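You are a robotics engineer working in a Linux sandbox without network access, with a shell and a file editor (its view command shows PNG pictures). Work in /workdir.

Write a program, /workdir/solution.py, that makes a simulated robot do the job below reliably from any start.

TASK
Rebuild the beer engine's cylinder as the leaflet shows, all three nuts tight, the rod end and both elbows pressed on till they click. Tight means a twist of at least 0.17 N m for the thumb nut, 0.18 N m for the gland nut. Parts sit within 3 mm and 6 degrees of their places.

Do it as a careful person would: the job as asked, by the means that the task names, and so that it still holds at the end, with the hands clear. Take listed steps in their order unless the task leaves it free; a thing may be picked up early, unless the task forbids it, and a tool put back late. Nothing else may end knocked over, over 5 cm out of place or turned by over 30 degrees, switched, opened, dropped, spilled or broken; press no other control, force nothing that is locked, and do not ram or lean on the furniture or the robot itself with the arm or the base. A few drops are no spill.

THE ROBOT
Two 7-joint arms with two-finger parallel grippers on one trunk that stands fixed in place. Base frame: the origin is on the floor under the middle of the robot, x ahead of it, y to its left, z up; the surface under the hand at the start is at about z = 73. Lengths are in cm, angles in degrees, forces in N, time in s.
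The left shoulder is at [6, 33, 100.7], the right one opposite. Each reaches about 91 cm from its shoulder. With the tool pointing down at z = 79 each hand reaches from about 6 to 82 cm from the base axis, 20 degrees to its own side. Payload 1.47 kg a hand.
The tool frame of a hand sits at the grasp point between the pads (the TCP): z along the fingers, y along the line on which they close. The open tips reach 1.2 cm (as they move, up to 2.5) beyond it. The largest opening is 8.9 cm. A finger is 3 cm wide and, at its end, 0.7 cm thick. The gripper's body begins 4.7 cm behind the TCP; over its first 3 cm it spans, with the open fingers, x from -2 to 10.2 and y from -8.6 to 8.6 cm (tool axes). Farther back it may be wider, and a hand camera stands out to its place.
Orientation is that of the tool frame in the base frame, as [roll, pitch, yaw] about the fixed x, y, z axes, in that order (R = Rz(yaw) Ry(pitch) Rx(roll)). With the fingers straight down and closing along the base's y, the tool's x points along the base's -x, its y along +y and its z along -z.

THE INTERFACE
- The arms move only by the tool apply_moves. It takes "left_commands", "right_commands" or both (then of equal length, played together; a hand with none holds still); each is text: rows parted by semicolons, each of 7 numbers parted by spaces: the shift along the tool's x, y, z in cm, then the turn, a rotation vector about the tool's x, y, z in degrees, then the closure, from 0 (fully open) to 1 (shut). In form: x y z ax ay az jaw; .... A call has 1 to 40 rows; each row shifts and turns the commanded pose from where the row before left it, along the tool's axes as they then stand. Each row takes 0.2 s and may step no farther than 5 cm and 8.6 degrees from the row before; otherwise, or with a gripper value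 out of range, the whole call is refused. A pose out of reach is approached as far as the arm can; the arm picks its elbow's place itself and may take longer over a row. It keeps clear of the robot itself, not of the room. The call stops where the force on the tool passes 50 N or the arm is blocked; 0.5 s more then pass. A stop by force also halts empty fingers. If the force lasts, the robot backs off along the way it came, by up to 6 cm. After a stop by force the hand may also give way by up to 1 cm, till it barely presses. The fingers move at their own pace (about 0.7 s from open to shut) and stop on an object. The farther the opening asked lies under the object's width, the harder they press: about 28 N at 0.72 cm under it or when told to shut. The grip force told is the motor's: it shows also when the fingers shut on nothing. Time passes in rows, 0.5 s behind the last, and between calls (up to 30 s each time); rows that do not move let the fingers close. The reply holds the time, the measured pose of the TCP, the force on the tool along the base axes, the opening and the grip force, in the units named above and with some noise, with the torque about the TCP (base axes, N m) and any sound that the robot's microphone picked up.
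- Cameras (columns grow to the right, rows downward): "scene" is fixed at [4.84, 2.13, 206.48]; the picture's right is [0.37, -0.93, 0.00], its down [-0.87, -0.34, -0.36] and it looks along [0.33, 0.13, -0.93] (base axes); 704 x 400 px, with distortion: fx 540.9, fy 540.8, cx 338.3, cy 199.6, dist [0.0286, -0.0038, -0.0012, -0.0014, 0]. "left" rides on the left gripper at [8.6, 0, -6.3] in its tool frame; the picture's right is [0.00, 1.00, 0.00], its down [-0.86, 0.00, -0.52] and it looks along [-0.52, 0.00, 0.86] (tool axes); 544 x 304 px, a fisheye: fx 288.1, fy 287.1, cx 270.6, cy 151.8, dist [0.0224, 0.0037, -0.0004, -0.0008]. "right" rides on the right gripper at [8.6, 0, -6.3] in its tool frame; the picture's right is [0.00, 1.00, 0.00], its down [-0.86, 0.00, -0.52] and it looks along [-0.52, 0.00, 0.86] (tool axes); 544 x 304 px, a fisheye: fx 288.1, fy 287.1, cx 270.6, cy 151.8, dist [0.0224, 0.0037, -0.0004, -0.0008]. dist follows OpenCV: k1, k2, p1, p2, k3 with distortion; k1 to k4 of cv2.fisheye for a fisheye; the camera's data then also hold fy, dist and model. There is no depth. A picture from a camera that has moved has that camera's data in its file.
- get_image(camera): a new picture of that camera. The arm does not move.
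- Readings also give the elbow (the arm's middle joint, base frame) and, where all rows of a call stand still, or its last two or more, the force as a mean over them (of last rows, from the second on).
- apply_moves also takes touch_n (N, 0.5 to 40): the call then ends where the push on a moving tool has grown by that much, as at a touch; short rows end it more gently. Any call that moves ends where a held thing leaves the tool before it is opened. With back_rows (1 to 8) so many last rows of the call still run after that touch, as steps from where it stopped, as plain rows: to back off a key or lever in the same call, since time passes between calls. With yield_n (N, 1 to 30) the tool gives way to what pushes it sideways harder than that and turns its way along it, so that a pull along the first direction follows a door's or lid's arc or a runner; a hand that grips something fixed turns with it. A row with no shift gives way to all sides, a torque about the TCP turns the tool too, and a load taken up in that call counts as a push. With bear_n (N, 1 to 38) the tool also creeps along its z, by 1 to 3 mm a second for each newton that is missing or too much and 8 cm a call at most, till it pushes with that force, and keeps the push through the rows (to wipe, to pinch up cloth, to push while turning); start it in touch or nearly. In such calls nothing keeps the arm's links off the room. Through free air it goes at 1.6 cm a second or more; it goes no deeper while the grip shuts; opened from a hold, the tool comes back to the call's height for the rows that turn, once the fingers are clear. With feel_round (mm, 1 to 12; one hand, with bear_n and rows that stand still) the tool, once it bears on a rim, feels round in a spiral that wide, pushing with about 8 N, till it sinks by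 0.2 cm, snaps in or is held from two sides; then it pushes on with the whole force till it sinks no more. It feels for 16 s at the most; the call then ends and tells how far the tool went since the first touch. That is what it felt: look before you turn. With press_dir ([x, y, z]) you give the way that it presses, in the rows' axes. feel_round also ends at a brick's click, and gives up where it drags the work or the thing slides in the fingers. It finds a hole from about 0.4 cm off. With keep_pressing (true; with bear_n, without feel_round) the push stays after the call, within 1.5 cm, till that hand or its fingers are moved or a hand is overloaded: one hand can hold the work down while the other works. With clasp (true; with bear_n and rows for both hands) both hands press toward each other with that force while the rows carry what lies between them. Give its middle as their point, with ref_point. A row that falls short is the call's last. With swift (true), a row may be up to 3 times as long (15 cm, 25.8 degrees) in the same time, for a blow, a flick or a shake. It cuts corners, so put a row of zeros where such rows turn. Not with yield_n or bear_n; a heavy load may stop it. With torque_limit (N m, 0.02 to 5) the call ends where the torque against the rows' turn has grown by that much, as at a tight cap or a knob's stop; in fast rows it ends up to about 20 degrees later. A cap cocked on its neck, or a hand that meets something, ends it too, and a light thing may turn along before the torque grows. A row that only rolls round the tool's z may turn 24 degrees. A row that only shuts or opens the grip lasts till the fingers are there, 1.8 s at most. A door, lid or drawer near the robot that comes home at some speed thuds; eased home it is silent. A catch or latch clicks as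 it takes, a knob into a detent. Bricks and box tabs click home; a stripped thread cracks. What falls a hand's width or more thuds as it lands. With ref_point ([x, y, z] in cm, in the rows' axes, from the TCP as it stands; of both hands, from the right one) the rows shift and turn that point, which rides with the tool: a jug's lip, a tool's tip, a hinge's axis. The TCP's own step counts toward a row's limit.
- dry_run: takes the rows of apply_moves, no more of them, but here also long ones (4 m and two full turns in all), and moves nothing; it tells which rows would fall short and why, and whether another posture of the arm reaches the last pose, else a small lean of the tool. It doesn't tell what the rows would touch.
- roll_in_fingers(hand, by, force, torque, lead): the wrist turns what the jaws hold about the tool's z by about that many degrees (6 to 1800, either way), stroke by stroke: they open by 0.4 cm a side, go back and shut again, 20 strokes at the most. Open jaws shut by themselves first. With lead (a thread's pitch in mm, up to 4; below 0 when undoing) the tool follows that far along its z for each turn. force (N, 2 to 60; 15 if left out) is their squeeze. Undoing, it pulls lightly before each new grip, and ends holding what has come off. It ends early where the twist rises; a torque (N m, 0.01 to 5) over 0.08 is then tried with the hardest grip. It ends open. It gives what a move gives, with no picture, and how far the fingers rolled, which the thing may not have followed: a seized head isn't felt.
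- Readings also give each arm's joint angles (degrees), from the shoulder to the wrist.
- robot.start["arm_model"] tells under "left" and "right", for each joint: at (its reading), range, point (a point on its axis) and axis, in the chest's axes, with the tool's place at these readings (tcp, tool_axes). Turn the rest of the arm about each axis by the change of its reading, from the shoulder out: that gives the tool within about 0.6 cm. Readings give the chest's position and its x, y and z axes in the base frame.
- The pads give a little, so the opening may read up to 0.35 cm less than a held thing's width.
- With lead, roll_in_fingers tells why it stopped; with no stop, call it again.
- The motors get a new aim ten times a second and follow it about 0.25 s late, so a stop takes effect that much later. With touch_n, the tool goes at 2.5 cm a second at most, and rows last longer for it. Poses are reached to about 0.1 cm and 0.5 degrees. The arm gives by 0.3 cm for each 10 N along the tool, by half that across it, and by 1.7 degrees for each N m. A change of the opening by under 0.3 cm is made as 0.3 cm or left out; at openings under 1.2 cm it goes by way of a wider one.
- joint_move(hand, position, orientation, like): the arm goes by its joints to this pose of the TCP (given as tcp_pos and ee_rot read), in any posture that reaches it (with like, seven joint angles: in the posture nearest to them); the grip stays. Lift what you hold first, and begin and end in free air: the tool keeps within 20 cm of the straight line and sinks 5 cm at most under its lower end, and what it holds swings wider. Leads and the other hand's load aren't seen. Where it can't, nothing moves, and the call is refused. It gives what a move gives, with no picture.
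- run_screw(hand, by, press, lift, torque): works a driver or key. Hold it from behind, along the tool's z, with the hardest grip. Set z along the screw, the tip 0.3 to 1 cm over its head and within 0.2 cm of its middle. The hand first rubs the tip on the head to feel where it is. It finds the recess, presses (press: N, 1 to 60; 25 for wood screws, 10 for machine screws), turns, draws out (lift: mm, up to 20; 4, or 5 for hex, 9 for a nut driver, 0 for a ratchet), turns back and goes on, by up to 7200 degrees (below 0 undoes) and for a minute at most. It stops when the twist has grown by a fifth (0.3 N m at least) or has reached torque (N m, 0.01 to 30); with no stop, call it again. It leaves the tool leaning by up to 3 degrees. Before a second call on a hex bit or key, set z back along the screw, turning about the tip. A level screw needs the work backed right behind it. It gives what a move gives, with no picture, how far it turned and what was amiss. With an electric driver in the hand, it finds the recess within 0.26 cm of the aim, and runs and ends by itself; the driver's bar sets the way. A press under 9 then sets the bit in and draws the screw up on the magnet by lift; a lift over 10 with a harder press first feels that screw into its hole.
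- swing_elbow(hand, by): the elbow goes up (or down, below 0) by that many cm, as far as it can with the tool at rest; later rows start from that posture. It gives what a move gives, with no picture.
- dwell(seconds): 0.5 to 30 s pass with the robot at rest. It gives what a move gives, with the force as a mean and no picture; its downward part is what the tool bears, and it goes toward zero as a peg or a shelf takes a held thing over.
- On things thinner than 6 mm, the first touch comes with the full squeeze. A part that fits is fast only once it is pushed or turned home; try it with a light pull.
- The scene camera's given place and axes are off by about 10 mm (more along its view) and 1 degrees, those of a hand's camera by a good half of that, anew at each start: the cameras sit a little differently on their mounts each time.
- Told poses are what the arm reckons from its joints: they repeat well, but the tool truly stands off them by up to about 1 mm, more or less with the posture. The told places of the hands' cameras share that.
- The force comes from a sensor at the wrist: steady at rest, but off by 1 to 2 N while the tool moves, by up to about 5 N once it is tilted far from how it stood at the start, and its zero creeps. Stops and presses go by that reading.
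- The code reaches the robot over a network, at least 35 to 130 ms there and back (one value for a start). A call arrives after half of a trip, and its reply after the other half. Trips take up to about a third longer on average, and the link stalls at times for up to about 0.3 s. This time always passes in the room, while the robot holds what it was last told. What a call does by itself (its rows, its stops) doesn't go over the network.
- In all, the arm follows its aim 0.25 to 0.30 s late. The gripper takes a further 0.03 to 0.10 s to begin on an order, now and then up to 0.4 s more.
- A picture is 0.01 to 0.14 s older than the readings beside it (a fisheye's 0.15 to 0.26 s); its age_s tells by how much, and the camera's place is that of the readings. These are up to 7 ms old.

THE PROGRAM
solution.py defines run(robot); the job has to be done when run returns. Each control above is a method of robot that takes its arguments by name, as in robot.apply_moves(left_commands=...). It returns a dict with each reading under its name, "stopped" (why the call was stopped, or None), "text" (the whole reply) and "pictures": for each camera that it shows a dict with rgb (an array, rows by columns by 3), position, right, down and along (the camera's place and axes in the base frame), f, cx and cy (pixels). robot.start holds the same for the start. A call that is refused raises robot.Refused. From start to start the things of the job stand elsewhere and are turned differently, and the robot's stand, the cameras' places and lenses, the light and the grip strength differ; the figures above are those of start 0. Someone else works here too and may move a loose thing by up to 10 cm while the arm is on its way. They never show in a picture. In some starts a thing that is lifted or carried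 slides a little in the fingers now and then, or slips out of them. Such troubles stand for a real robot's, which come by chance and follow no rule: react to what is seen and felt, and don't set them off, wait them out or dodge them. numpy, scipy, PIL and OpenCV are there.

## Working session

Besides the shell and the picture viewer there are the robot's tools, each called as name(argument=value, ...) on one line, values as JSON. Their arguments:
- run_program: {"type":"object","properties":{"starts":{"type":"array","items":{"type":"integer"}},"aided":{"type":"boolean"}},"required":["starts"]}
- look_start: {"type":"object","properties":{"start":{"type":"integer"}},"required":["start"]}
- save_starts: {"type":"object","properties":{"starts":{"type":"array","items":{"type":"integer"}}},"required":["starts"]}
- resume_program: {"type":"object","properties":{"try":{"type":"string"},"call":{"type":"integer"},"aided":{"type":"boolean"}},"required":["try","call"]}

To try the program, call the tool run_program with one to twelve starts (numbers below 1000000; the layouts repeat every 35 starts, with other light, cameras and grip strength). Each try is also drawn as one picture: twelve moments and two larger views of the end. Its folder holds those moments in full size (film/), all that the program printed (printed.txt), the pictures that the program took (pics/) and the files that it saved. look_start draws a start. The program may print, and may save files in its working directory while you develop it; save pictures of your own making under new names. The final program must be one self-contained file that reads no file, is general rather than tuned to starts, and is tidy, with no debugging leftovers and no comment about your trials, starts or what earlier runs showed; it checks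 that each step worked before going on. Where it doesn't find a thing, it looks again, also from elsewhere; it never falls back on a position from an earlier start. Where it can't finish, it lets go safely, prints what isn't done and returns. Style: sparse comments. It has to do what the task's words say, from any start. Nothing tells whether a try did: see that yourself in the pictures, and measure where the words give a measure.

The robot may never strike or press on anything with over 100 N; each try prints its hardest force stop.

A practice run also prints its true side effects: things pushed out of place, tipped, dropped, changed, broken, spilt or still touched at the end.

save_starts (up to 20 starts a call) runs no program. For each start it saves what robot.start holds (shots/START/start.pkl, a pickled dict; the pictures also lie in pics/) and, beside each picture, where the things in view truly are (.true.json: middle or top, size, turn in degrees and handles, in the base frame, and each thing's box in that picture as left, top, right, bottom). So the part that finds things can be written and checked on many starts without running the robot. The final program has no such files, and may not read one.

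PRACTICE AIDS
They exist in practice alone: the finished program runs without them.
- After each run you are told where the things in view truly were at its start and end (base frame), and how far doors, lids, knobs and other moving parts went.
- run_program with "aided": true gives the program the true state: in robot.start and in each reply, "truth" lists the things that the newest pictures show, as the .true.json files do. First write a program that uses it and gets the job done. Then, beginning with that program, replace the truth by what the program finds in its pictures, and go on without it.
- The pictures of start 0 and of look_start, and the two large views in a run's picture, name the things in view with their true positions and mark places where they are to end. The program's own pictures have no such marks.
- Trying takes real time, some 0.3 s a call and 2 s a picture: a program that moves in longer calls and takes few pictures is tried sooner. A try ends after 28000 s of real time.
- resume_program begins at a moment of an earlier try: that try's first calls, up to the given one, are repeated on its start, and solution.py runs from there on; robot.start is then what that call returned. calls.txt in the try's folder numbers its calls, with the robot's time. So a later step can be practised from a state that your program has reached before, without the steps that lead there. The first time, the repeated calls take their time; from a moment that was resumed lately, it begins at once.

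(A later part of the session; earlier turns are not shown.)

```bash
cd /workdir && cat src/h_grips.py src/i_plan.py
```

```text
# ---------------------------------------------------------------- ways to hold the parts

class Grip:
    """The tool's pose in a part's frame: the pads close on point, with pad = (x, distance from the tips) on it."""

    def __init__(self, width, point, yaw=0.0, pitch=0.0, pad=(0.0, 0.0), cost=0.0, play=1.1):
        R = (tool_pose((0, 0, 0), yaw) @ spin(y=pitch))[:3, :3]
        self.pose = frame(point - R @ (pad[0], 0, tip_reach(width) - pad[1]), R)
        self.width, self.gap, self.slack = width, width + play, max(width + 0.6, 1.25)
        self.pitch, self.cost = pitch, cost

    def low(self, pose):
        """The height of the fingers' lowest corner when the part has this pose."""
        T = pose @ self.pose
        return carry(T, (0, 0, tip_reach(self.width)))[2] - 1.5 * abs(T[2, 0])


def tip_grip(width, low, pitch, yaw=0.0, cost=0.0):
    """A grip of something low, with the fingers' lowest corner at that height."""
    corner = -np.clip(pitch / 15, -1, 1) * (0.9 if abs(pitch) < 55 else 0.6)
    point = (low + (1.5 - abs(corner)) * math.sin(math.radians(abs(pitch)))) * UP
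    return Grip(width, point, yaw, pitch, (corner, 0), cost + abs(pitch) / 45 + 0.15 * (pitch < 0))


def wall_grip(side, pitch):
    """A pinch of a barrel seal's wall, one finger inside it; pitched, only the pads' corners reach down."""
    if pitch == 0:
        return Grip(0.95, np.array([0, 2.46 * side, 0.15]))
    return Grip(0.56, np.array([0, 2.66 * side, 0.12]), 0, pitch, (-1.45, 0), pitch / 45, 1.2)


def lying_grips(part, pose, cramped=False):
    """Grips across and along a part that rests in this pose; cramped adds narrow, shallow and off-centre ones."""
    balls, found, pose = skin(part.solids, 0.15), [], part.variants(pose)[0]
    lying = abs(pose[2, 2]) < 0.6
    for yaw in (0, 180, 90, 270) if lying or not part.round else (0,):
        level = spin(z=-yaw - heading(pose[:3, 2 * lying])) @ frame(R=pose[:3, :3])
        P, r = carry(level, balls[:, :3]), balls[:, 3]
        sides = [side * P[:, 1] + r for side in (1, -1)]
        faces = [P[reach > reach.max() - 0.06] for reach in sides]
        touch = np.mean([face.mean(0) for face in faces], 0)
        long = max(min(np.ptp(face[:, 0]) for face in faces) / 2 - 0.45, 0)
        width, ground = sides[0].max() + sides[1].max(), (P[:, 2] - r).min()
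        slides = (0.9 + long) * np.array([0, 0.5, -0.5, 1, -1])
        ways = [(0.12, 0, 1.1)] + [(lift, slide, 0.55) for lift in (0.12, 0.4, 0.64) for slide in slides if cramped]
        for pitch, (lift, slide, play) in product(LEANS, ways) if width < 7 else ():
            slope, sense, height = math.tan(math.radians(abs(pitch))), np.sign(pitch), touch[2] - ground - lift
            aside = min(1.5, height * (1 / slope - slope) / 2)
            if slide:
                aside = np.clip(aside + slide, 0.3 - height * slope - long, min(2.6, (height - 0.25) / slope) + long)
            corner = np.array([touch[0] + sense * aside, (sides[0].max() - sides[1].max()) / 2, ground + lift])
            cost = abs(pitch) / 90 + 0.5 * (yaw % 180 > 0) + 1.5 * (lift - 0.12) + abs(slide) / (2 + 2 * long) + 1.1 - play
            grip = Grip(width, corner, 0, pitch, (-1.5 * sense, 0), cost, play)
            grip.pose = inv(level) @ grip.pose
            grip.pitch = between(grip.pose[:3, 2], -UP)
            own = part.balls(inv(grip.pose))
            if height > 0.1 and (body_depth(own[:, :3], width) - own[:, 3]).min() > 0.1:
                found.append(grip)
    return found


def elbow_grips():
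    """Lying, an elbow is held between spout and back, clear of its stem; standing, by the sides of its body."""
    found = []
    for side in (1, -1):
        up = turn((0, 0, 78 * side))[:, 0]
        for pitch in (55, 62, 70, 78, -25, -32, -40, -48):
            corner = 0.755 * side * np.cross(UP, up) - 0.78 * up + (0.72 + 3 * math.sin(math.radians(abs(pitch)))) * UP
            found.append(Grip(3.29, corner, heading(up) + 180 * (pitch < 0), pitch, (1.5 * np.sign(pitch), 0),
                              0.3 * (pitch < 0) + max(pitch - 62, 0) / 30))
        for pitch in (63, 70):
            found.append(tip_grip(3.29, 1.25, pitch, 101 * side, 1.0))
            found[-1].pose[:3, 3] += turn((0, 0, 11 * side)) @ (-0.755, 0, 0)
    standing = (0, 10, -10, 20, -20, 30, -30, -34, -38, -42, 40, 50, 60, 66, 72)
    return found + [tip_grip(1.78, 1.3, pitch, yaw) for yaw in (0, 180) for pitch in standing]


def rod_end_grips(part):
    lying = [grip for grip in lying_grips(part, rests(part)[0]) if grip.width < 2 and grip.pitch < 90]
    for grip in lying:
        grip.cost = abs(grip.pitch - 50) / 60
    return lying + [tip_grip(1.88, 0.25, pitch) for pitch in PITCHES]


PITCHES = (0, 10, -10, 20, -20, 30, 40, 50)
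LEANS = (1, 12, -12, 25, -25, 35, -35, -41, 45, 50, 55, 63)
WAISTS = {"inlet valve": (1.42, 1.8), "piston flap": (3.38, 0.12), "thumb nut": (2.43, 0.6),
          "rod seal": (1.76, 0.4), "gland nut": (3.36, 0.8)}
SQUEEZES = {"piston flap": 0.4, "rod seal": 0.45}


def grips(part):
    name = part.name
    if name in WAISTS:
        return [tip_grip(*WAISTS[name], pitch) for pitch in PITCHES]
    if name == "barrel seal":
        return [wall_grip(side, pitch) for side in (1, -1) for pitch in (0, 30, 40, 50, 58)]
    if name == "barrel":
        return [Grip(5.38, 9.7 * UP, 0, p, (0, 1.3), abs(p) / 60, 1.6) for p in PITCHES + (-30, -40)]
    if name == "piston":
        return [Grip(1.0, z * UP, 0, p, (0, 2), abs(p) / 60 + (z - 16.8) / 2, 2.5)
                for z in (16.8, 19) for p in PITCHES + (-30, -40, 65)]
    if name == "top end":
        return [tip_grip(2.56, 2.6 - min(abs(pitch), 20) / 40, pitch, yaw, 0.4 * abs(math.sin(math.radians(yaw))))
                for yaw in range(0, 360, 30) for pitch in (0, 15, 30, 45)]
    return rod_end_grips(part) if name == "rod end" else elbow_grips()


class Seat:
    """Where a part goes, in the bottom end's frame.

    catches: heights above the seat at which the part meets an edge that it has to pass.
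    release, rise: the heights above the seat at which it is let go and from which it is lowered.
    host: the thing that takes it, if not the bottom end. force: how hard it may be pushed past the last edge.
    aside: how far the topmost edge stands off the seat's axis. rolls: the turns that the part has to make there.
    """

    def __init__(self, poses, catches=(), release=0.0, rise=None, host=None, force=0, aside=None, rolls=(0,), allows=None):
        self.poses, self.catches, self.release, self.host, self.force = poses, catches, release, host, force
        self.aside, self.rolls, self.allows = aside, rolls, allows or (lambda grip: True)
        self.worth = np.zeros(len(poses))
        self.rise = rise or max([release, *catches]) + 0.7
        self.inside = release + 0.3 if release > 5 else max(min(catches, default=9) - 0.25, min(release + 0.2, 0.4))


class Move:
    """A hand, a grip, the tool's pose for taking a part, and the part's pose on its seat."""

    def __init__(self, score, hand, grip, take, seat, end):
        self.score, self.hand, self.grip, self.take, self.seat, self.end = score, hand, grip, take, seat, end


# ---------------------------------------------------------------- choosing hand, grip and way

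BARRED = -99.0
DROPS = {"thumb nut": (0, 0.6), "gland nut": (0, 0.6), "rod seal": (0.6, 1.3), "inlet valve": (0.3,)}


class Planner(Cell):
    def rate(self, hand, ways, opening, balls):
        """Scores ways (lists of tool poses) by the arm's ease and by the room round the hand."""
        ways = np.array(ways)
        scores = np.full(len(ways), BARRED)
        tips = ways[..., 2, 3] + ways[..., 2, 2] * tip_reach(opening)
        lowest = (tips - 1.5 * abs(ways[..., 2, 0]) - opening / 2 * abs(ways[..., 2, 1])).min(1)
        near = balls[(np.linalg.norm(balls[:, :2] - ways[0, 0, :2, 3], axis=1) < 28) | (balls[:, 2] > BENCH + 8)]
        near = np.vstack([near, hand.other.column()])
        fair = (lowest > BENCH - 0.1) & (ways[:, 0, 2, 2] < 0.1)
        for T in hand.missed:
            fair &= (abs(ways - T)[..., :3, :] @ (1, 1, 1, 0.15)).sum(-1).min(1) > 1.2
        tried = np.flatnonzero(fair)
        tried = tried[hand.clearance(ways[tried, 0], opening, near) > 0.08]
        if not len(tried):
            return scores
        q, short = hand.chain.solve(ways[tried].reshape(-1, 4, 4))
        eases = hand.chain.ease(q, short).reshape(len(tried), -1).min(1)
        for i, ease, postures in zip(tried, eases, q.reshape(len(tried), -1, 7)):
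            if ease > 0 and np.ptp(postures[:, 6]) < 200:
                room = hand.clearance(ways[i], opening, near, postures).min()
                if room > 0.08:
                    scores[i] = min(ease, 1) + 1.2 * min(room, 0.8) + 0.1 * min(room, 2) - abs(postures[0, 6]) / 1000
        return scores - 2 * hand.glare

    def takes(self, hand, part, grip, poses):
        """For each pose of the part, the score of taking it with this grip and the tool's best pose."""
        tools = np.array([part.variants(pose) for pose in poses]) @ grip.pose
        ways = [[T, T @ shift(z=-2), T @ shift(z=-4.5), T @ shift(z=-HOVER), above(T, 3)] for T in tools.reshape(-1, 4, 4)]
        scores = self.rate(hand, ways, grip.gap, self.balls([part])).reshape(len(poses), -1)
        return scores.max(1), tools[np.arange(len(poses)), scores.argmax(1)]

    def seats(self, hand, part, grip, seat):
        """The score of seating the part with this grip, and the best of the seat's poses."""
        if not seat.allows(grip):
            return BARRED, None
        options = [(T, worth) for pose, worth in zip(seat.poses, seat.worth) if worth > BARRED / 2
                   for T in part.variants(pose)]
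        heights = np.linspace(seat.release, seat.rise + 1, 2 + int((seat.rise - seat.release) / 2.5))
        ways = []
        for T, _ in options:
            T = hand.base @ T
            way = [above(T @ spin(z=roll) @ grip.pose, seat.release) for roll in seat.rolls]
            ways.append(way + [above(T @ grip.pose, z) for z in heights] + [way[0] @ shift(z=-HOVER)])
        scores = self.rate(hand, ways, grip.slack, self.balls([part])) + [worth for _, worth in options]
        return scores.max(), options[scores.argmax()][0]

    def choose(self, part, seat, more=()):
        """The best single move that brings the part to the seat."""
        best = None
        for grip in sorted([*grips(part), *more], key=lambda g: g.cost):
            if best is not None and best.score > 4.3 + seat.worth.max() - grip.cost:
                break
            for hand in self.workers if seat.allows(grip) else ():
                taking, take = self.takes(hand, part, grip, [part.pose])
                if taking[0] > BARRED / 2:
                    seating, end = self.seats(hand, part, grip, seat)
                    score = taking[0] + seating - grip.cost
                    if score > (BARRED / 2 if best is None else best.score):
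                        best = Move(score, hand, grip, take[0], seat, end)
        return best

    def ends(self, part, seat, among=None):
        """The hands and grips that can seat the part, with their scores."""
        found = [(hand, grip, self.seats(hand, part, grip, seat)[0] - grip.cost)
                 for grip in (grips(part) if among is None else among) for hand in self.workers]
        return [f for f in found if f[2] > BARRED / 2]

    def stopover(self, part, seat, ends):
        """The seat, with each of its poses worth what the best move onward from it scores."""
        seat.worth = np.full(len(seat.poses), BARRED)
        for hand, grip, score in ends:
            seat.worth = np.maximum(seat.worth, self.takes(hand, part, grip, [hand.base @ T for T in seat.poses])[0] + score)
        return seat if seat.worth.max() > BARRED / 2 else None

    def holes(self, part):
        """The holes of the wooden block in which a part with a stem can stand to be gripped anew."""
        block = inv(self.base.pose) @ self.block.pose
        if part.name == "inlet valve":
            return Seat([block @ shift(z=BLOCK_TOP - 1.35)], release=1.9, host=self.block)
        poses = [block @ shift(0, y, BLOCK_TOP - STEM) @ spin(z=yaw)
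                 for y in ((0,) if part.name == "inlet elbow" else (-6, 6)) for yaw in range(0, 360, 15)]
        return Seat(poses, [STEM], release=0.6, host=self.block)

    def free_spots(self, part, count=4):
        """Empty places on the bench, in the bottom end's frame, that the arms reach with ease."""
        P = self.plan.P[::10, ::10].reshape(-1, 3) * (1, 1, 0)
        inside = cv2.distanceTransform(np.pad(self.top, 1), cv2.DIST_L2, 3)[1:-1, 1:-1][::10, ::10].ravel() * self.plan.cell
        balls = self.balls([part])[::3]
        room = cdist(P[:, :2], balls[:, :2]).min(1) - np.hypot(*part.skin[:, :2].T).max()
        far = np.array([np.linalg.norm(P[:, :2] - h.chain.shoulder[:2], axis=1) for h in self.workers])
        local = carry(inv(self.base.pose), P)
        score = np.minimum(room, 10) + np.minimum(inside, 10) / 2 - abs(far - 50).min(0) / 3 - np.maximum(far - 66, 0).max(0) / 2
        if part.pose is not None:
            score -= np.linalg.norm(P[:, :2] - part.centre[:2], axis=1) / 10
        score[(room < 3.5) | (inside < 3 + np.hypot(*part.skin[:, :2].T).max()) | (local[:, 0] > 12)] = BARRED
        spots = []
        while len(spots) < count and score.max() > BARRED:
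            spots.append(shift(*local[score.argmax(), :2]))
            score[np.linalg.norm(P - P[score.argmax()], axis=1) < 12] = BARRED
        return spots

    @staticmethod
    def bench_seat(poses, drop):
        def allows(grip):
            return any((T @ grip.pose)[2, 2] < -0.3 and grip.low(T) + drop > 0 for T in (poses[0], poses[-1]))

        return Seat(poses, release=drop, allows=allows)

    def stands(self, part, ends):
        """Places where a part can be put down the usual way up so that one of the ends can go on."""
        fallen = abs(part.tilt - between(rests(part)[0][:3, 2], UP)) > 25
        seats = (self.bench_seat([spot @ T for T in rests(part, 30)], drop) for spot in self.free_spots(part)
                 for drop in (DROPS.get(part.name, (0,)) if fallen else (0,)))
        if fallen and part.name == "inlet valve":
            seats = [self.holes(part)]
        return filter(None, (self.stopover(part, seat, ends) for seat in seats))

    def move_aside(self, part, ends):
        more = lying_grips(part, part.pose, True) if part.tilt > 20 else ()
        return next(filter(None, (self.choose(part, seat, more) for seat in self.stands(part, ends))), None)

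    def move_halfway(self, part, ends):
        """A move that lays a fallen part on its side so that the next one can stand it up."""
        more, others = lying_grips(part, part.pose, True), self.balls([part])[::3, :3]
        for tilt in (tilt for tilt in TUMBLES.get(part.name, ()) if 20 < tilt < 160):
            sides = [T for T in rests(part, 30, True) if abs(between(T[:3, 2], UP) - tilt) < 1]
            ways, onward = sorted(lying_grips(part, sides[0], True), key=lambda g: (g.low(np.eye(4)) < -0.45, g.cost)), []
            for seat in islice(self.stands(part, ends), 2):
                onward += self.ends(part, seat, [g for g in ways if g.pitch < 80 and seat.allows(g)][:20])
            for spot in self.free_spots(part):
                poses = [spot @ T for T in sides if cdist(part.balls(self.base.pose @ spot @ T)[::3, :3], others).min() > 2]
                side = poses and self.stopover(part, self.bench_seat(poses, DROPS.get(part.name, (0,))[-1]), onward)
                move = side and self.choose(part, side, more)
                if move:
                    return move
        return None

    def next_move(self, part, seat):
        """The move to the seat, or else to a place from which the seat can be reached."""
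        if part.name.endswith("elbow") and part.pose[2, 2] < 0.9:
            seat = self.stopover(part, self.holes(part), self.ends(part, seat))
        if part.tilt > 120:
            part.flip()
        move = seat and self.choose(part, seat)
        ends = self.ends(part, seat) if seat and not move else []
        for way in (self.move_aside, self.move_aside, self.move_halfway) if ends else ():
            move = way(part, ends)
            if move:
                break
            if 60 < part.tilt < 120:
                part.flip()
        if not move:
            part.lost = True
            raise Trouble(f"no grip for the {part.name}")
        return move

    def in_the_way(self, part):
        """Whether the part lies on a flat one, or could hardly be taken once the cylinder stands."""
        for flat in self.parts:
            if flat is not part and flat.name in ("barrel seal", "piston flap") and part.centre[2] > flat.centre[2]:
                if cdist(part.balls()[:, :2], flat.pose[None, :2, 3]).min() < flat.solids[0].outline[0, 1] - 0.1:
                    return True
        if part.name in ("inlet valve", "barrel", "piston"):
            return False
        self.tower.pose = self.base.pose
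        more = lying_grips(part, part.pose) if abs(part.pose[2, 2]) < 0.6 else []
        handy = any(self.takes(hand, part, grip, [part.pose])[0][0] > 0.9 for grip in grips(part) + more for hand in self.workers)
        self.tower.pose = None
        return not handy
```

```bash
cd /workdir && cat src/j_handle.py
```

```text
# ---------------------------------------------------------------- taking and seating parts

ROD_TIP = [Lathe([(17.5, 0.5), (20.82, 0.5), (PISTON_TALL, 0.33)], rims=[(20.82, 0.5)])]
HARDEST = 40.0


class Handler(Planner):
    def screens(self, part, near=None):
        """The things that may hide some of the part."""
        place = part.centre if near is None else near[:3, 3]
        return [(t.solids, t.pose) for t in self.things if t is not part and t.pose is not None and t.name != "barrel"
                and t is not self.leaflet and norm((t.centre - place)[:2]) < 12]

    def refit(self, part, shots):
        """Corrects a loose part's pose from near; False if it is not there."""
        how = dict(reaches=(9, 7, 5, 4, 3, 2, 2, 1.5), screens=self.screens(part))
        if self.standing(part):
            fit = judged_fit(shots, part, self.spout_way(shots, part, part.pose), (0.1, 0.03, 1.5, 8), **how)
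        else:
            fit = resting_fit(shots, part, part.pose, **how)
        if fit.count < 15 or fit.merit < part.faint:
            return False
        part.pose = fit.pose
        return True

    def standing(self, part):
        return part.name.endswith("elbow") and part.pose[2, 2] > 0.9

    def spout_way(self, shots, part, pose, widest=180):
        """The pose of a standing elbow, turned so that its spout covers the most of its colour."""
        yaws = np.arange(-widest, widest + 1, 2)
        spout = np.array([(-x, y, 2.5) for x in (1.2, 1.5, 1.8, 2.1) for y in (-0.35, -0.18, 0, 0.18, 0.35)])
        P = np.array([carry(pose @ spin(z=yaw), spout) for yaw in yaws])
        score = -abs(yaws) / 900
        for s in shots:
            uv, eye = s.pixel(P), carry(inv(pose), s.place()[:3, 3])
            free = s.sees(uv) & ~hidden(part.solids[:1], carry(inv(pose), P).reshape(-1, 3), eye).reshape(P.shape[:2])
            colour = sample(tint(tones(s), LOOKS[part.name][0]).astype(np.float32), uv)
            score = score + np.where(free, colour, 0.4).mean(1) / len(shots)
        return pose @ spin(z=yaws[score.argmax()])

    def close_on(self, hand, part, grip, take):
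        """Goes from the hovering pose to take and closes; False if the part is not between the fingers."""
        hand.go(take @ shift(z=-CLOSE))
        near = take @ shift(z=-0.6)
        reply = hand.follow(glide(hand.aim, near, step=0.4) + glide(near, take, step=0.15), still=1, touch_n=4)
        if not reply["stopped"] or hand.off(take)[0] < 0.25:
            hand.jaws(grip.width - SQUEEZES.get(part.name, 0.9))
            if max(-0.6, 0.2 - grip.width) < hand.opening - grip.width < 0.3 and hand.reading("grasp_force") > 1:
                hand.way = grip
                hand.held, hand.grip, hand.clasp = part, inv(hand.pose) @ take @ inv(grip.pose), hand.opening
                hand.grip[1, 3] = inv(grip.pose)[1, 3]
                part.pose = None
                return True
            hand.jaws(grip.gap)
        hand.go(take @ shift(z=-HOVER))
        return False

    def grasp(self, part, move):
        """Looks at the part from near, closes on it and lifts it a little; False if that came to nothing."""
        hand, grip = move.hand, move.grip
        hand.other.park()
        hand.jaws(grip.gap)
        hand.travel(move.take @ shift(z=-HOVER))
        take, shots = move.take, []
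        for distance in (HOVER, CLOSE):
            if shots:
                hand.go(take @ shift(z=-distance), still=2)
            shots.append(hand.shoot())
            there = self.refit(part, shots[-1:]) and (len(shots) == 1 or self.refit(part, shots))
            take = min((T @ grip.pose for T in part.variants(part.pose, 1)), key=lambda T: abs(T - move.take)[:3, :3].sum())
            if not there or norm(take[:3, 3] - move.take[:3, 3]) > 0.9 or between(take[:3, 1], move.take[:3, 1]) > 10:
                hand.go(move.take @ shift(z=-HOVER))
                if not there:
                    self.seek([part])
                return False
        if not self.close_on(hand, part, grip, take):
            return False
        hand.slide(3 * UP, still=1)
        hand.check_hold()
        return True

    def look_at_hold(self, hand, shot):
        """Corrects how the part sits in the fingers: it can slide and turn in the plane of the pads."""
        part, pads = hand.held, (tip_reach(hand.opening) - 0.7) * UP
        if part.name.endswith("elbow") and hand.clasp < 2.2:
            hand.grip = inv(shot.tool) @ self.spout_way([shot], part, shot.tool @ hand.grip, 30)

        def held(x):
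            return frame(pads + x[:3], turn((x[5], x[3], 0))) @ frame(-pads) @ hand.grip @ spin(z=x[4])

        view = inv(shot.place()) @ shot.tool
        sight = part.sight(shot, lambda x: view @ held(x), self.screens(part, shot.tool))

        def fitted(start, play, reaches):
            fit = Fit([sight], start, (play, 0.02, play, 18 * play, 4 * (not part.round), 3 * play * start.any()), reaches)
            fit.merit = fit.share * math.sqrt(0.1 + colour_match([shot], part, shot.tool @ held(fit.x)))
            return fit

        kept, slid = fitted(np.zeros(6), 0.03, (4, 3, 2, 2, 1.5)), fitted(np.zeros(6), 0.3, (10, 8, 6, 4, 3, 2, 2, 1.5))
        best, long = slid if slid.share > kept.share + 0.12 else kept, part.name in ("piston", "barrel")
        if (kept if long else best).share < 0.5:
            down = unit(shot.tool[2, :3] * (-1, 0, -1))
            starts = [np.r_[far * down, angle, 0, 0] for far in np.arange(0, 3.1, 0.6) for angle in range(-24, 25, 3 if long else 12)]
            fits = [fitted(x, 0.3, (8, 6, 4, 3, 2, 2, 1.5)) for x in starts
                    if finger_depth(part.balls(held(x))[:, :3], hand.opening - 1).min() < 0.05]
            least = max(1.25 * (kept if long else best).merit + 0.08, best.merit + 0.02)
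            best = max([f for f in fits if f.count > 0.6 * best.count and f.merit > least], key=lambda f: f.merit, default=best)
        hand.grip = held(best.x)

    def look_at_seat(self, hand, shot, host):
        """The bottom end's frame as this hand now finds it, shifted to suit the thing that takes the part."""
        held = [(hand.held.solids, shot.tool @ hand.grip)] if hand.held and hand.held.name != "barrel" else []
        base, reaches = hand.base, (4, 3, 2, 2, 1.5)
        fit = level_fit([shot], BOTTOM_END, base, (0.1, 0.1, 0.04, 0.2), reaches, screens=held + self.screens(self.base))
        if fit.count > 60 and fit.share > 0.35:
            base = fit.pose
        hosts = [p for p in self.parts if p.name == "top end" and not p.loose and p is not host]
        for host in hosts * bool(shot.tool[2, 3] > BENCH + 16 and apart(shot.tool, base) < 14) + [host] * bool(host):
            solids = ROD_TIP if host.name == "piston" else host.solids
            fit = level_fit([shot], solids, base @ inv(self.base.pose) @ host.pose, (0.1, 0.1, 0.02, 0.3 * (not host.round)),
                            reaches, screens=held + self.screens(host))
            if fit.count > 20 and fit.share > 0.35:
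                base = fit.pose @ inv(host.pose) @ self.base.pose
        return base

    def lower(self, hand, goal, seat):
        """Lowers the part, slowly where it can catch, until it touches; gives the height left."""
        z, poses = hand.aim[2, 3] - goal[2, 3], []
        aside, top = (hand.aim - goal)[:3, 3] * (1, 1, 0), min(z, max(seat.catches, default=z) - 1.5)
        while z > seat.release - 0.12:
            z -= 0.1 if any(-0.15 < z - edge < 0.65 for edge in (*seat.catches, seat.release)) else 0.4
            poses.append(frame(z * UP + aside * ramp(z, top - 3, top)) @ goal)
        hand.follow(poses, still=2, touch_n=3)
        hand.check_hold()
        return hand.pose[2, 3] - goal[2, 3]

    def sidestep(self, hand, goal):
        """Bears lightly on the rim that a wide part has met and steps away from it; False if it bears all round."""
        for _ in range(6):
            if hand.push[2] < 4:
                hand.slide(-0.07 * UP, still=3)
        lever = 100 * np.cross(UP, hand.moment((hand.pose @ hand.grip)[:3, 3])) / max(hand.push[2], 1)
        if hand.push[2] < 4:
            return True
        if norm(lever) < 0.8:
            return False
        goal[:3, 3] -= 0.13 * unit(lever)
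        hand.go(above(goal, hand.aim[2, 3] - goal[2, 3] + 0.6), 0.3)
        hand.tare()
        return True

    def feel(self, hand, force=9):
        """Feels round for the hole on whose rim the part stands."""
        down = hand.pose[:3, :3].T @ -UP
        hand.play([hand.row()] * 2, bear_n=force, feel_round=3, press_dir=[round(float(v), 4) for v in down])
        hand.check_hold()

    def press(self, hand, home, limit=HARDEST, click=False):
        """Pushes straight down, giving way sideways, until the tool bears at the height home or it has clicked."""
        clicks, firm = self.clicks, 14
        for _ in range(50):
            push, left = hand.push, hand.pose[2, 3] - home
            if self.clicks > clicks or push[2] > limit or left < -0.5 or left < 0.1 and push[2] > firm and not click:
                break
            step = min(np.clip(left, 0.3, 0.5), 0.025 * (limit + 4 - push[2]), 6 / max(push[2], 1))
            if hand.slide((0.008 * push[0], 0.008 * push[1], -step), still=2, bound=True)["stopped"]:
                break
            if hand.pose[2, 3] - home < left - 0.12:
                firm = max(firm, hand.push[2] + 10)
        left = hand.pose[2, 3] - home
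        hand.relax()
        return self.clicks > clicks or left < (0.05 if click else 0.2)

    def bring(self, move):
        """Carries the held part over its seat, aims it and lowers it past all catches; gives the tool's seated pose."""
        hand, seat = move.hand, move.seat
        for attempt in range(3):
            over = above(hand.base @ move.end @ inv(hand.grip), seat.rise + 1)
            if attempt:
                hand.slide((over[2, 3] - hand.aim[2, 3]) * UP, still=2)
            else:
                hand.travel(over)
            hand.check_hold()
            shot = hand.shoot()
            self.look_at_hold(hand, shot)
            end = self.look_at_seat(hand, shot, seat.host) @ move.end
            over = above(end @ inv(hand.grip), seat.rise + 1)
            if np.greater(hand.off(over), (1.2, 5)).any():
                hand.travel(over)
                self.look_at_hold(hand, hand.shoot())
            goal = end @ inv(hand.grip)
            aside = np.zeros(3) if seat.aside is None else hand.base[:3, :3] @ seat.aside
            hand.settle(frame(aside + seat.rise * UP) @ goal)
            hand.tare()
            if self.enter(hand, goal, seat):
                return goal
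        raise Trouble(f"the {hand.held.name} does not go in")

    def enter(self, hand, goal, seat):
        """Lowers the part past all catches and feels for the way where it meets one; False if it stays out or tips."""
        wide, searched = hand.held.name in ("barrel", "piston"), False
        for _ in range(7 if wide else len(seat.catches) + 1):
            height = self.lower(hand, goal, seat)
            if height < seat.inside or hand.held.name == "piston flap":
                break
            searched = True
            if wide and self.sidestep(hand, goal):
                continue
            if seat.force and height < min(seat.catches) + 0.2:
                self.press(hand, goal[2, 3] + seat.inside - 0.3, seat.force)
            if hand.pose[2, 3] - goal[2, 3] > max(height - 0.2, seat.inside):
                self.feel(hand, seat.force or 9)
                hand.relax()
            if seat.aside is None or height < max(seat.catches) - 1.5:
                goal[:2, 3] = hand.pose[:2, 3]
            if hand.pose[2, 3] - goal[2, 3] > max(height - 0.15, seat.inside):
                return False
        if hand.pose[2, 3] - goal[2, 3] > seat.inside:
            return False
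        axis = hand.grip[:3, 2]
        if searched and hand.held.name != "barrel":
            self.look_at_hold(hand, hand.shoot())
        return between(hand.grip[:3, 2], axis) < (3 if wide else 10)

    def let_go(self, move):
        """Opens the fingers and backs off; the part is taken to be on its seat."""
        hand = move.hand
        hand.held.pose, hand.held = self.base.pose @ move.end, None
        hand.jaws(move.grip.slack)
        hand.back_off()

    def height_in(self, part, seat):
        """How far above its seat a part stands that is on its way in; infinite for any other."""
        D = inv(self.base.pose @ seat.poses[0]) @ part.pose
        inside = norm(D[:2, 3]) < 0.5 and D[2, 2] > 0.97 and -1 < D[2, 3] < max(seat.catches, default=1)
        return D[2, 3] if inside else math.inf

    def deliver(self, part, seat):
        """Brings the part into its seat, by way of other places if need be; the hand still holds it."""
        part.seat, height = seat, self.height_in(part, seat)
        if height < math.inf:
            move, take = self.retake(part, seat)
            goal = above(take, -height)
            if height > 0.3 and not self.enter(move.hand, goal, seat):
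                raise Trouble(f"the {part.name} does not go in")
            return move, goal
        for _ in range(9):
            move = self.next_move(part, seat)
            if self.grasp(part, move):
                goal = self.bring(move)
                if move.seat is seat:
                    return move, goal
                self.let_go(move)
        raise Trouble(f"the {part.name} could not be taken")

    def look_near(self, hand, part, elsewhere=False):
        """A picture of a fitted part, from another pose if asked or if the present one shows too little of it."""
        P = part.balls()[::1 + len(part.skin) // 60, :3]
        P = P[P[:, 2] > part.centre[2]]
        screens, eye = self.screens(part), carry(hand.pose, CAMERA)

        def shown(T):
            return (1 - screened(screens, P, carry(T, CAMERA)).mean()) * (norm(carry(T, CAMERA) - eye) >= 8 * elsewhere)

        enough = 0.85 if part.name.endswith("elbow") else 0.5
        if shown(hand.pose) < enough:
            yaws = lean_and_yaw(hand.pose)[1] + np.arange(-160, 181, 20)
            views = hand.viewpoints(part.centre, (17, 21, 27), yaws, (-30, -15, 0, 15, 30))
            views.sort(key=lambda v: v[0][0] / 8 + sum(hand.off(v[1])) / 100 - v[2] - 6 * min(shown(v[1]), enough + 0.1))
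            for _, pose, _ in views[:3]:
                if shown(pose) > shown(hand.pose) and hand.plan(pose) is not None:
                    hand.travel(pose)
                    break
        return hand.shoot()

    def rod_tip(self, piston):
        """Looks how the piston leans in the barrel; gives how far its rod's tip stands off the axis."""
        tip = carry(self.base.pose, (0, 0, FLOOR + PISTON_TALL))
        hand = min(self.workers, key=lambda h: norm(h.pose[:3, 3] - tip))
        hand.other.park()
        shots, yaw = [], lean_and_yaw(hand.pose)[1]
        for _ in range(2):
            views = hand.viewpoints(tip, (13, 16), yaw + np.arange(-160, 181, 20), (-15, 0, 15))
            views.sort(key=lambda v: v[0][0] / 8 + abs(abs(v[0][1] - yaw) - 80 * len(shots)) / 60 - v[2])
            pose = next((pose for _, pose, _ in views[:5] if hand.plan(pose) is not None), None)
            if pose is not None:
                hand.travel(pose)
                shots, yaw = shots + [hand.shoot()], lean_and_yaw(pose)[1]

        def leaning(x):
            return shift(z=FLOOR) @ frame(R=swing(UP, (x[0], x[1], PISTON_TALL)))

        sights = [Sight(s, ROD_TIP, lambda x, view=inv(s.place()) @ self.look_at_seat(hand, s, None): view @ leaning(x))
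                  for s in shots]
        fits = [Fit(sights, x, (0.3, 0.3)) for x in product((0.01, -0.4, 0.4, -0.8, 0.8), repeat=2) if shots]
        fit = max(fits, key=lambda f: f.share - 0.05 * norm(f.x), default=None)
        if fit is None or fit.share < 0.35:
            raise Trouble("the piston rod is not to be seen")
        piston.pose = self.base.pose @ leaning(fit.x)
        return np.r_[fit.x, 0]

    def misfit(self, hand, part, shots, heights=(0,), play=0.05):
        """How a part near its seat differs from its pose; None if the shots do not show it."""
        pose = self.look_at_seat(hand, shots[-1], None) @ inv(self.base.pose) @ part.pose
        starts = [self.spout_way(shots, part, above(pose, z)) if self.standing(part) else above(pose, z) for z in heights]
        fits = [judged_fit(shots, part, T, (play, 0.4, 3, 8), reaches=(8, 6, 4, 3, 2, 2, 1.5), screens=self.screens(part))
                for T in starts]
        fit = max(fits, key=lambda f: f.merit * min(f.count, 40) - 0.3 * abs(f.pose[2, 3] - pose[2, 3]))
        return inv(pose) @ fit.pose if fit.merit > part.faint and fit.count > 15 else None

    def locate(self, hand, part):
        """Looks from two sides for a part all along the way into its seat; gives how it differs from its pose."""
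        hand.other.park()
        shots = [self.look_near(hand, part, True) for _ in range(2)]
        off = self.misfit(hand, part, shots, np.arange(0, part.seat.rise + 0.5, 0.6), 0.3)
        part.lost = off is None
        if part.lost:
            raise Trouble(f"the {part.name} is not on its seat")
        return off

    def check(self, hand, part, play=0.25):
        """Looks whether the part sits as its pose says; gives how it differs from that."""
        def good(off):
            return off is not None and abs(off[2, 3]) < play and norm(off[:2, 3]) < 0.3 and between(off[:3, 2], UP) < 5 + 8 * play

        off = self.misfit(hand, part, [self.look_near(hand, part)])
        if not good(off):
            off = self.locate(hand, part)
        if not good(off):
            part.pose = part.pose @ off
            raise Trouble(f"the {part.name} does not sit right")
        return off

    def tamp(self, part, opening, top, click=False):
        """Presses a part home with the finger tips, which stand that far apart; top is the height of its upper face."""
        best = None
        pose = inv(self.base.pose) @ part.pose
        for hand in self.workers:
            for pitch in (0, 15, -15, 30, -34, 40, 50, 66):
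                for yaw in (0,) if part.round else range(0, 360, 30):
                    grip = Grip(opening, top * UP, yaw, pitch, (-1.4 * np.sign(pitch), 0), abs(pitch) / 45, 0)
                    score, tool = self.takes(hand, part, grip, [hand.base @ pose])
                    if score[0] - grip.cost > (BARRED / 2 if best is None else best[0]):
                        best = score[0] - grip.cost, hand, tool[0]
        if best is None:
            raise Trouble(f"no way to press the {part.name}")
        _, hand, tool = best
        hand.other.park()
        hand.jaws(opening)
        hand.travel(above(tool, 1.8) @ shift(z=-HOVER))
        tool = self.look_at_seat(hand, hand.shoot(), None) @ inv(hand.base) @ tool
        hand.go(above(tool, 1.8), 1)
        hand.tare()
        hand.go(tool, 0.15, still=2, touch_n=3)
        home = self.press(hand, tool[2, 3], click=click)
        hand.go(above(tool, 1.8))
        hand.go(above(tool, 1.8) @ shift(z=-HOVER), still=2)
        return hand, home

    def retake(self, part, seat):
        """Takes hold of a part that sits on its seat; gives the move and the tool's pose."""
        move = self.choose(part, seat)
        if move is None:
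            raise Trouble(f"no grip for the {part.name}")
        pose = inv(self.base.pose) @ part.pose
        hand, place = move.hand, (above(move.end, pose[2, 3] - move.end[2, 3]) if part.round else pose) @ move.grip.pose
        hand.other.park()
        hand.jaws(move.grip.gap)
        hand.travel(hand.base @ place @ shift(z=-HOVER))
        take = self.look_at_seat(hand, hand.shoot(), None) @ place
        hand.tare()
        if not self.close_on(hand, part, move.grip, take):
            part.lost = True
            raise Trouble(f"the {part.name} is not on its seat")
        return move, take

    def set_down(self, hand):
        """Puts what the hand holds on a free place."""
        part, best = hand.held, None
        poses = [spot @ T for spot in self.free_spots(part) for T in rests(part, 30)]
        seats = [Seat(poses)] if poses else []
        for seat in seats + ([self.holes(part)] if part.name.endswith("elbow") else []):
            score, end = self.seats(hand, part, hand.way, seat)
            if score > (BARRED / 2 if best is None else best.score):
                best = Move(score, hand, hand.way, None, seat, end)
        if best is None:
            raise Trouble(f"no place to put the {part.name} down")
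        self.bring(best)
        self.let_go(best)

    def draw_off(self, hand):
        """Lifts what the hand holds straight up until it is clear of the cylinder; False if it does not come along."""
        hand.play([hand.row()] * 3)
        pose = hand.pose @ hand.grip
        balls = np.vstack([t.balls() for t in self.things if t.pose is not None and not t.loose and t is not self.leaflet])
        under = balls[cdist(balls[:, :2], pose[None, :2, 3])[:, 0] < np.hypot(*hand.held.skin[:, :2].T).max()]
        rise = max([BENCH + 1, *under[:, 2]]) + 1.5 - hand.held.balls(pose)[:, 2].min()
        if hand.holds() and rise > 0 and hand.slide(rise * UP, still=2, touch_n=25)["stopped"]:
            hand.relax()
            return False
        return hand.holds()

    def empty(self, hand):
        """Sets down what the hand holds, or notes that it has gone."""
        if hand.held and self.draw_off(hand):
            self.set_down(hand)
        if hand.held:
            part, hand.held = hand.held, None
            part.pose, part.lost = frame((*(hand.pose @ hand.grip)[:2, 3], BENCH)), True
            hand.jaws(max(hand.way.gap, hand.opening))
            hand.slide(hand.pose[:3, 2] * -3, 1, still=2, touch_n=10)

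    def recover(self):
        """Empties the hands after a mishap, and looks for what is lost."""
        for hand in self.hands:
            self.empty(hand)
        for part in (p for p in self.parts if p.lost and p.seat and p.pose is not None):
            seated = self.base.pose @ part.seat.poses[0]
            if apart(part.pose, seated) < 6:
                part.pose = seated
                with suppress(Trouble):
                    part.pose = seated @ self.locate(min(self.workers, key=lambda h: apart(h.pose, seated)), part)
        self.seek([p for p in self.parts if p.lost])
```

```bash
cd /workdir && cat src/k_nuts.py src/l_job.py src/z_run.py; cat dev/m2.py; cat dev/build.sh
```

```text
# ---------------------------------------------------------------- turning nuts

BEARING, ENOUGH, TIGHT = 0.12, 0.2, 0.25


class Winder:
    """Turns the nut that a hand holds clockwise, in strokes about the nut's upright axis."""

    def __init__(self, move, goal, lead):
        self.hand, self.grip, self.span, self.lead = move.hand, move.grip, max(move.seat.rolls), lead
        self.axis = frame((goal @ self.hand.grip)[:3, 3])
        self.start = inv(self.axis) @ above(goal, self.hand.aim[2, 3] - goal[2, 3])
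        self.roll = self.turned = 0.0
        self.strokes = 0

    def pose(self, roll, turned):
        return self.axis @ shift(z=-min(self.lead * turned / 360, 0.6)) @ spin(z=-roll) @ self.start

    def twist(self):
        return self.hand.moment(self.axis[:3, 3])[2]

    def go_back(self, roll):
        hand, slack = self.hand, self.grip.width + 0.7
        rolls = np.linspace(self.roll, roll, 2 + int(abs(self.roll - roll) / 22))[1:]
        poses = [self.pose(roll, self.turned) for roll in rolls]
        rows = [hand.row(opening=slack)] + hand.rows(poses, hand.aim, slack) + [hand.row(opening=slack)]
        if abs(self.grip.pitch) > 10 or self.strokes % 6 == 5:
            hand.play(rows, swift=True)
            rows = hand.rows(poses[-1:], hand.aim, slack)
        hand.play(rows + [hand.row()], bound=True, swift=True)
        hand.check_hold()
        self.roll = roll

    def advance(self, by, **how):
        pace = np.interp(abs(self.grip.pitch), (0, 20), (22, 7.8))
        steps = np.linspace(0, by, 2 + int(by / pace))[1:]
        reply = self.hand.follow([self.pose(self.roll + a, self.turned + a) for a in steps], 1, bound=True,
                                 swift=bool(steps[0] > 7.8), **how)
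        gone = by + wrap(heading(self.pose(self.roll + by, 0)[:3, 1]) - heading(self.hand.pose[:3, 1])) * bool(reply["stopped"])
        self.roll, self.turned = self.roll + gone, self.turned + gone
        self.axis[:2, 3] += 0.008 * self.hand.push[:2] * min(gone / 40, 1)
        return reply

    def wind(self, most):
        """Turns until the nut bears (True) or has gone that many degrees in all."""
        while self.turned < most:
            if self.turned:
                self.go_back(-self.span)
            # Slipping pads pass on a twist that swells and fades with each facet, so the strokes end at changing angles.
            self.strokes += 1
            reply = self.advance(self.span - self.roll - 9 * (self.strokes % 3 == 1) - 18 * (self.strokes % 3 == 2), torque_limit=0.3)
            if reply["stopped"] or self.twist() > BEARING:
                return True
        return False

    def strain(self, wanted):
        """Turns on in small steps; gives the highest twist that the nut has stood."""
        self.go_back(-16)
        highest = 0
        while highest < wanted and self.roll < 16:
            self.advance(4)
            highest = max(highest, self.twist())
        return highest

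    def tighten(self, most):
        """Turns until the nut is tight (True) or has gone that many degrees in all."""
        wanted = TIGHT
        while self.wind(most):
            twist = self.strain(wanted)
            if twist >= wanted:
                return True
            if twist > ENOUGH - 0.03:
                wanted = max(wanted - 0.015, ENOUGH - 0.015)
        return False

    def caught(self):
        """Whether the thread holds against a light pull."""
        hand = self.hand
        before = hand.push[2]
        hand.slide(0.3 * UP, still=2, bound=True)
        holds = hand.push[2] < before - 2.5
        hand.slide(-0.3 * UP, bound=True)
        return holds


# ---------------------------------------------------------------- the job

BARREL_FOOT, UPPER_SEAL, TOP_FOOT = 3.27, 14.4, 15.12
BARREL_TOP, TOP_FACE, BOSS, ROD_TOP = 15.05, 16.45, 19.5, 24.2


def seat_at(z, edges=(), x=0.0, y=0.0, **how):
    """A seat for a part's foot at height z; edges are the heights of its foot at which it can catch."""
    return Seat([shift(x, y, z)], [edge - z for edge in edges], **how)


class Job(Handler):
    def loose(self, name):
        """The part of that name that lies handiest."""
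        parts = [p for p in self.parts if p.name == name and p.loose]
        return min(parts, key=lambda p: (p.centre[2] < BENCH + 1.2, norm(p.centre - self.base.centre)))

    def fitted(self, name):
        return next(p for p in self.parts if p.name == name and not p.loose)

    def put(self, part, seat):
        move, goal = self.deliver(part, seat)
        self.press(move.hand, goal[2, 3])
        self.let_go(move)
        self.check(move.hand, part)

    def lay(self, part, seat):
        """Lets a light part go over its seat, unless it lies there already."""
        if self.height_in(part, seat) < 1.2:
            part.pose, part.seat = self.base.pose @ seat.poses[0], seat
            return self.nearest(part.centre)
        move, _ = self.deliver(part, seat)
        self.let_go(move)
        return move.hand

    def clear_the_way(self):
        for part in sorted(self.parts, key=lambda p: -p.centre[2]):
            for _ in range(3):
                move = self.in_the_way(part) and self.move_aside(part, [(h, g, -g.cost) for g in grips(part) for h in self.workers])
                if not move:
                    break
                if self.grasp(part, move):
                    self.bring(move)
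                    self.let_go(move)
                    break

    def seal(self, part, seat):
        self.check(self.lay(part, seat), part, 1.0)
        self.check(self.tamp(part, 5.05, 0.7)[0], part)

    def lower_seal(self, part):
        self.seal(part, seat_at(FLOOR, release=0.25))

    def valve(self, part):
        self.put(part, seat_at(1.8, [FLOOR], force=24))

    def barrel(self, part):
        self.put(part, seat_at(BARREL_FOOT, [FLOOR + 0.7], force=24))

    def piston(self, part):
        move, goal = self.deliver(part, seat_at(FLOOR, [BARREL_TOP]))
        hand = move.hand
        if hand.pose[2, 3] > goal[2, 3] + 0.3:
            self.look_at_hold(hand, hand.shoot())
            if apart(hand.pose @ hand.grip, hand.base) > 0.8:
                raise Trouble("the piston is not in the barrel")
            self.press(hand, (hand.base @ move.end @ inv(hand.grip))[2, 3], 25)
        self.let_go(move)
        self.check(hand, part, 0.5)

    def flap(self, part):
        seat = seat_at(6.0, [ROD_TOP], release=13.0, aside=self.rod_tip(self.fitted("piston")))
        self.check(self.lay(part, seat), part, 0.6)

    def upper_seal(self, part):
        self.seal(part, seat_at(UPPER_SEAL, [BARREL_TOP + 0.75], release=0.4, rise=ROD_TOP + 0.5 - UPPER_SEAL))

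    def top_end(self, part):
        piston = self.fitted("piston")
        move, goal = self.deliver(part, seat_at(TOP_FOOT, [ROD_TOP, TIE_TOP], aside=self.rod_tip(piston)))
        piston.pose = self.base.pose @ shift(z=FLOOR)
        self.press(move.hand, goal[2, 3], 25)
        self.let_go(move)
        self.check(move.hand, part, 0.3)

    def nut_seat(self, y, z):
        return seat_at(z, [TIE_TOP], y=y, rolls=(0, -42, -21, 21, 42), allows=lambda grip: abs(grip.pitch) <= 30)

    def screw_on(self, move, goal, lead, most):
        """Starts a nut on its thread, turns it by so many degrees at most and lets go; True if it came tight."""
        hand, part = move.hand, move.hand.held
        for _ in range(3):
            winder = Winder(move, goal, lead)
            hand.slide(-0.08 * UP)
            winder.tighten(400)
            if winder.caught():
                tight = winder.tighten(most)
                move.end = shift(z=-0.5) @ move.end
                self.let_go(move)
                self.check(hand, part, 0.3 if tight else 0.5)
                return tight
            winder.go_back(0)
            self.press(hand, hand.pose[2, 3] - 0.5, 8)
        raise Trouble(f"the {part.name} does not catch its thread")

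    def thumb_nut(self, part, y, most):
        self.screw_on(*self.deliver(part, self.nut_seat(y, 17.05)), 0.1, most)

    def first_nut(self, part):
        self.thumb_nut(part, TIE_APART, 1800)

    def second_nut(self, part):
        self.thumb_nut(part, -TIE_APART, 3400)

    def retighten(self, part):
        """Takes a thumb nut on its rod again and turns it tight; True if it was tight already."""
        pose = inv(self.base.pose) @ part.pose
        move, take = self.retake(part, self.nut_seat(pose[1, 3], pose[2, 3]))
        winder = Winder(move, take, 0.03)
        was_tight = winder.strain(TIGHT) > ENOUGH + 0.02
        tight = was_tight or winder.tighten(2600)
        self.let_go(move)
        if not tight:
            raise Trouble("a thumb nut does not come tight")
        return was_tight

    def tighten_both(self):
        """Each nut takes load off the other, so they are tightened by turns."""
        nuts = sorted((p for p in self.parts if p.name == "thumb nut"), key=lambda p: -carry(inv(self.base.pose), p.centre)[1])
        for nut in 2 * nuts:
            if self.retighten(nut):
                break

    def rod_seal(self, part):
        move, goal = self.deliver(part, seat_at(BOSS - 0.4, [ROD_TOP], host=self.fitted("piston"), force=24))
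        move.hand.jaws(move.grip.width - 0.9)
        self.press(move.hand, goal[2, 3], 30)
        self.let_go(move)
        self.check(move.hand, part, 0.8)

    def gland_nut(self, part):
        seat = seat_at(18.9, [ROD_TOP - 1.5], host=self.fitted("piston"), rolls=(0, -70, -35, 35, 70), rise=5.9)
        move, goal = self.deliver(part, seat)
        self.press(move.hand, goal[2, 3], 25)
        if not self.screw_on(move, goal, 0.15, 3000):
            raise Trouble("the gland nut does not come tight")

    def click_home(self, part, top):
        for _ in range(2):
            hand, home = self.tamp(part, 0, top, click=True)
            if home:
                return hand
        raise Trouble(f"the {part.name} does not click")

    def aim_spout(self, hand, part, seat, within):
        """Turns a seated elbow until its spout points the right way."""
        for _ in range(4):
            yaw = heading(self.check(hand, part, 0.9)[:3, 0])
            if abs(yaw) < within:
                return
            part.pose = part.pose @ spin(z=yaw)
            move, take = self.retake(part, seat)
            hand, axis = move.hand, frame((take @ move.hand.grip)[:3, 3])
            hand.follow([axis @ spin(z=-a) @ inv(axis) @ hand.aim for a in np.linspace(0, yaw, 2 + int(abs(yaw) / 3))[1:]],
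                        still=2, torque_limit=0.4)
            self.let_go(move)
        raise Trouble(f"the {part.name} points the wrong way")

    def elbow_seat(self, x, face, host=None):
        return seat_at(face - STEM + 0.05, [face], x=x, host=host, force=6, allows=lambda grip: grip.low(np.eye(4)) > STEM + 0.1)

    def elbow(self, part, x, face, host=None):
        seat = self.elbow_seat(x, face, host)
        move, goal = self.deliver(part, seat)
        self.press(move.hand, goal[2, 3], 4)
        self.let_go(move)
        self.aim_spout(move.hand, part, seat, 6 if self.clicks else 2.2)
        if not self.clicks:
            self.check(self.click_home(part, 3.29), part)

    def outlet_elbow(self, part):
        self.elbow(part, OUTLET_X, TOP_FACE, self.fitted("top end"))

    def inlet_elbow(self, part):
        self.elbow(part, INLET_X, SEAT)

    def rod_end(self, part):
        move, goal = self.deliver(part, seat_at(ROD_TOP - 1.2, [ROD_TOP], host=self.fitted("piston"), force=24))
        if not self.clicks:
            self.press(move.hand, goal[2, 3], 28, click=True)
        self.let_go(move)
        self.check(move.hand, part, 0.3 if self.clicks else 1.2)
        if not self.clicks:
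            self.check(self.click_home(part, 3.6), part)

    def steps(self):
        return [(None, self.survey), (None, self.clear_the_way),
                ("barrel seal", self.lower_seal), ("inlet valve", self.valve), ("barrel", self.barrel),
                ("piston", self.piston), ("piston flap", self.flap), ("barrel seal", self.upper_seal),
                ("top end", self.top_end), ("thumb nut", self.first_nut), ("thumb nut", self.second_nut),
                (None, self.tighten_both), ("rod seal", self.rod_seal), ("gland nut", self.gland_nut),
                ("inlet elbow", self.inlet_elbow), ("outlet elbow", self.outlet_elbow), ("rod end", self.rod_end)]

    def do(self, name, step):
        """Does a step, and again after a mishap; False if it cannot be done."""
        parts, self.clicks = [self.loose(name)] if name else [], 0
        for _ in range(6):
            try:
                self.recover()
                step(*parts)
            except (Trouble, self.robot.Refused) as trouble:
                print(f"{step.__name__}: {trouble}")
            else:
                for part in parts:
                    part.loose = False
                return True
        return False

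    def withdraw(self):
        """Leaves the hands empty and clear of the work."""
        for hand in self.hands:
            with suppress(Trouble, self.robot.Refused):
                self.empty(hand)
            if hand.held:
                hand.slide((BENCH - hand.pose[2, 3]) * UP, touch_n=3)
                hand.held = None
                hand.jaws(hand.way.gap)
                hand.slide(hand.pose[:3, 2] * -HOVER, 1)
        for hand in self.hands:
            with suppress(Trouble, self.robot.Refused):
                hand.park()


def run(robot):
    job = Job(robot)
    steps = job.steps()
    while steps and job.do(*steps[0]):
        steps.pop(0)
    job.withdraw()
    print("Not done: " + ", ".join(step.__name__ for _, step in steps) if steps else "The cylinder is rebuilt.")


def run(robot):
    cell = Job(robot)
    cell.done = 0
    if STATE:
        load_state(cell, STATE)
    for name, step in cell.steps()[cell.done:STOP]:
        note("#", step.__name__)
        if not cell.do(name, step):
            print("NOT DONE", step.__name__)
            break
        cell.done += 1
        save_state(cell, "%02d" % cell.done)
    else:
        print("all done")
    cell.withdraw()
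#!/bin/bash
# build.sh [final | state.pkl]; env: MAIN, STOP, DROP
cd /workdir
if [ "$1" = final ]; then cat src/[a-z]_*.py > solution.py; else
  cat src/[a-y]_*.py ${MAIN:-dev/m2.py} dev/logger.py > solution.py
  echo "STOP = ${STOP:-None}; DROP = ${DROP:-None}" >> solution.py
  python3 -c "
import sys,zlib,base64,pickle
f='$1'
print('STATE =',repr(base64.b64encode(zlib.compress(open(f,'rb').read())).decode() if f else None))
if f: print('resume at call',pickle.load(open(f,'rb'))['n'],file=sys.stderr)" >> solution.py
fi
python3 -m py_compile solution.py && wc -l solution.py
```

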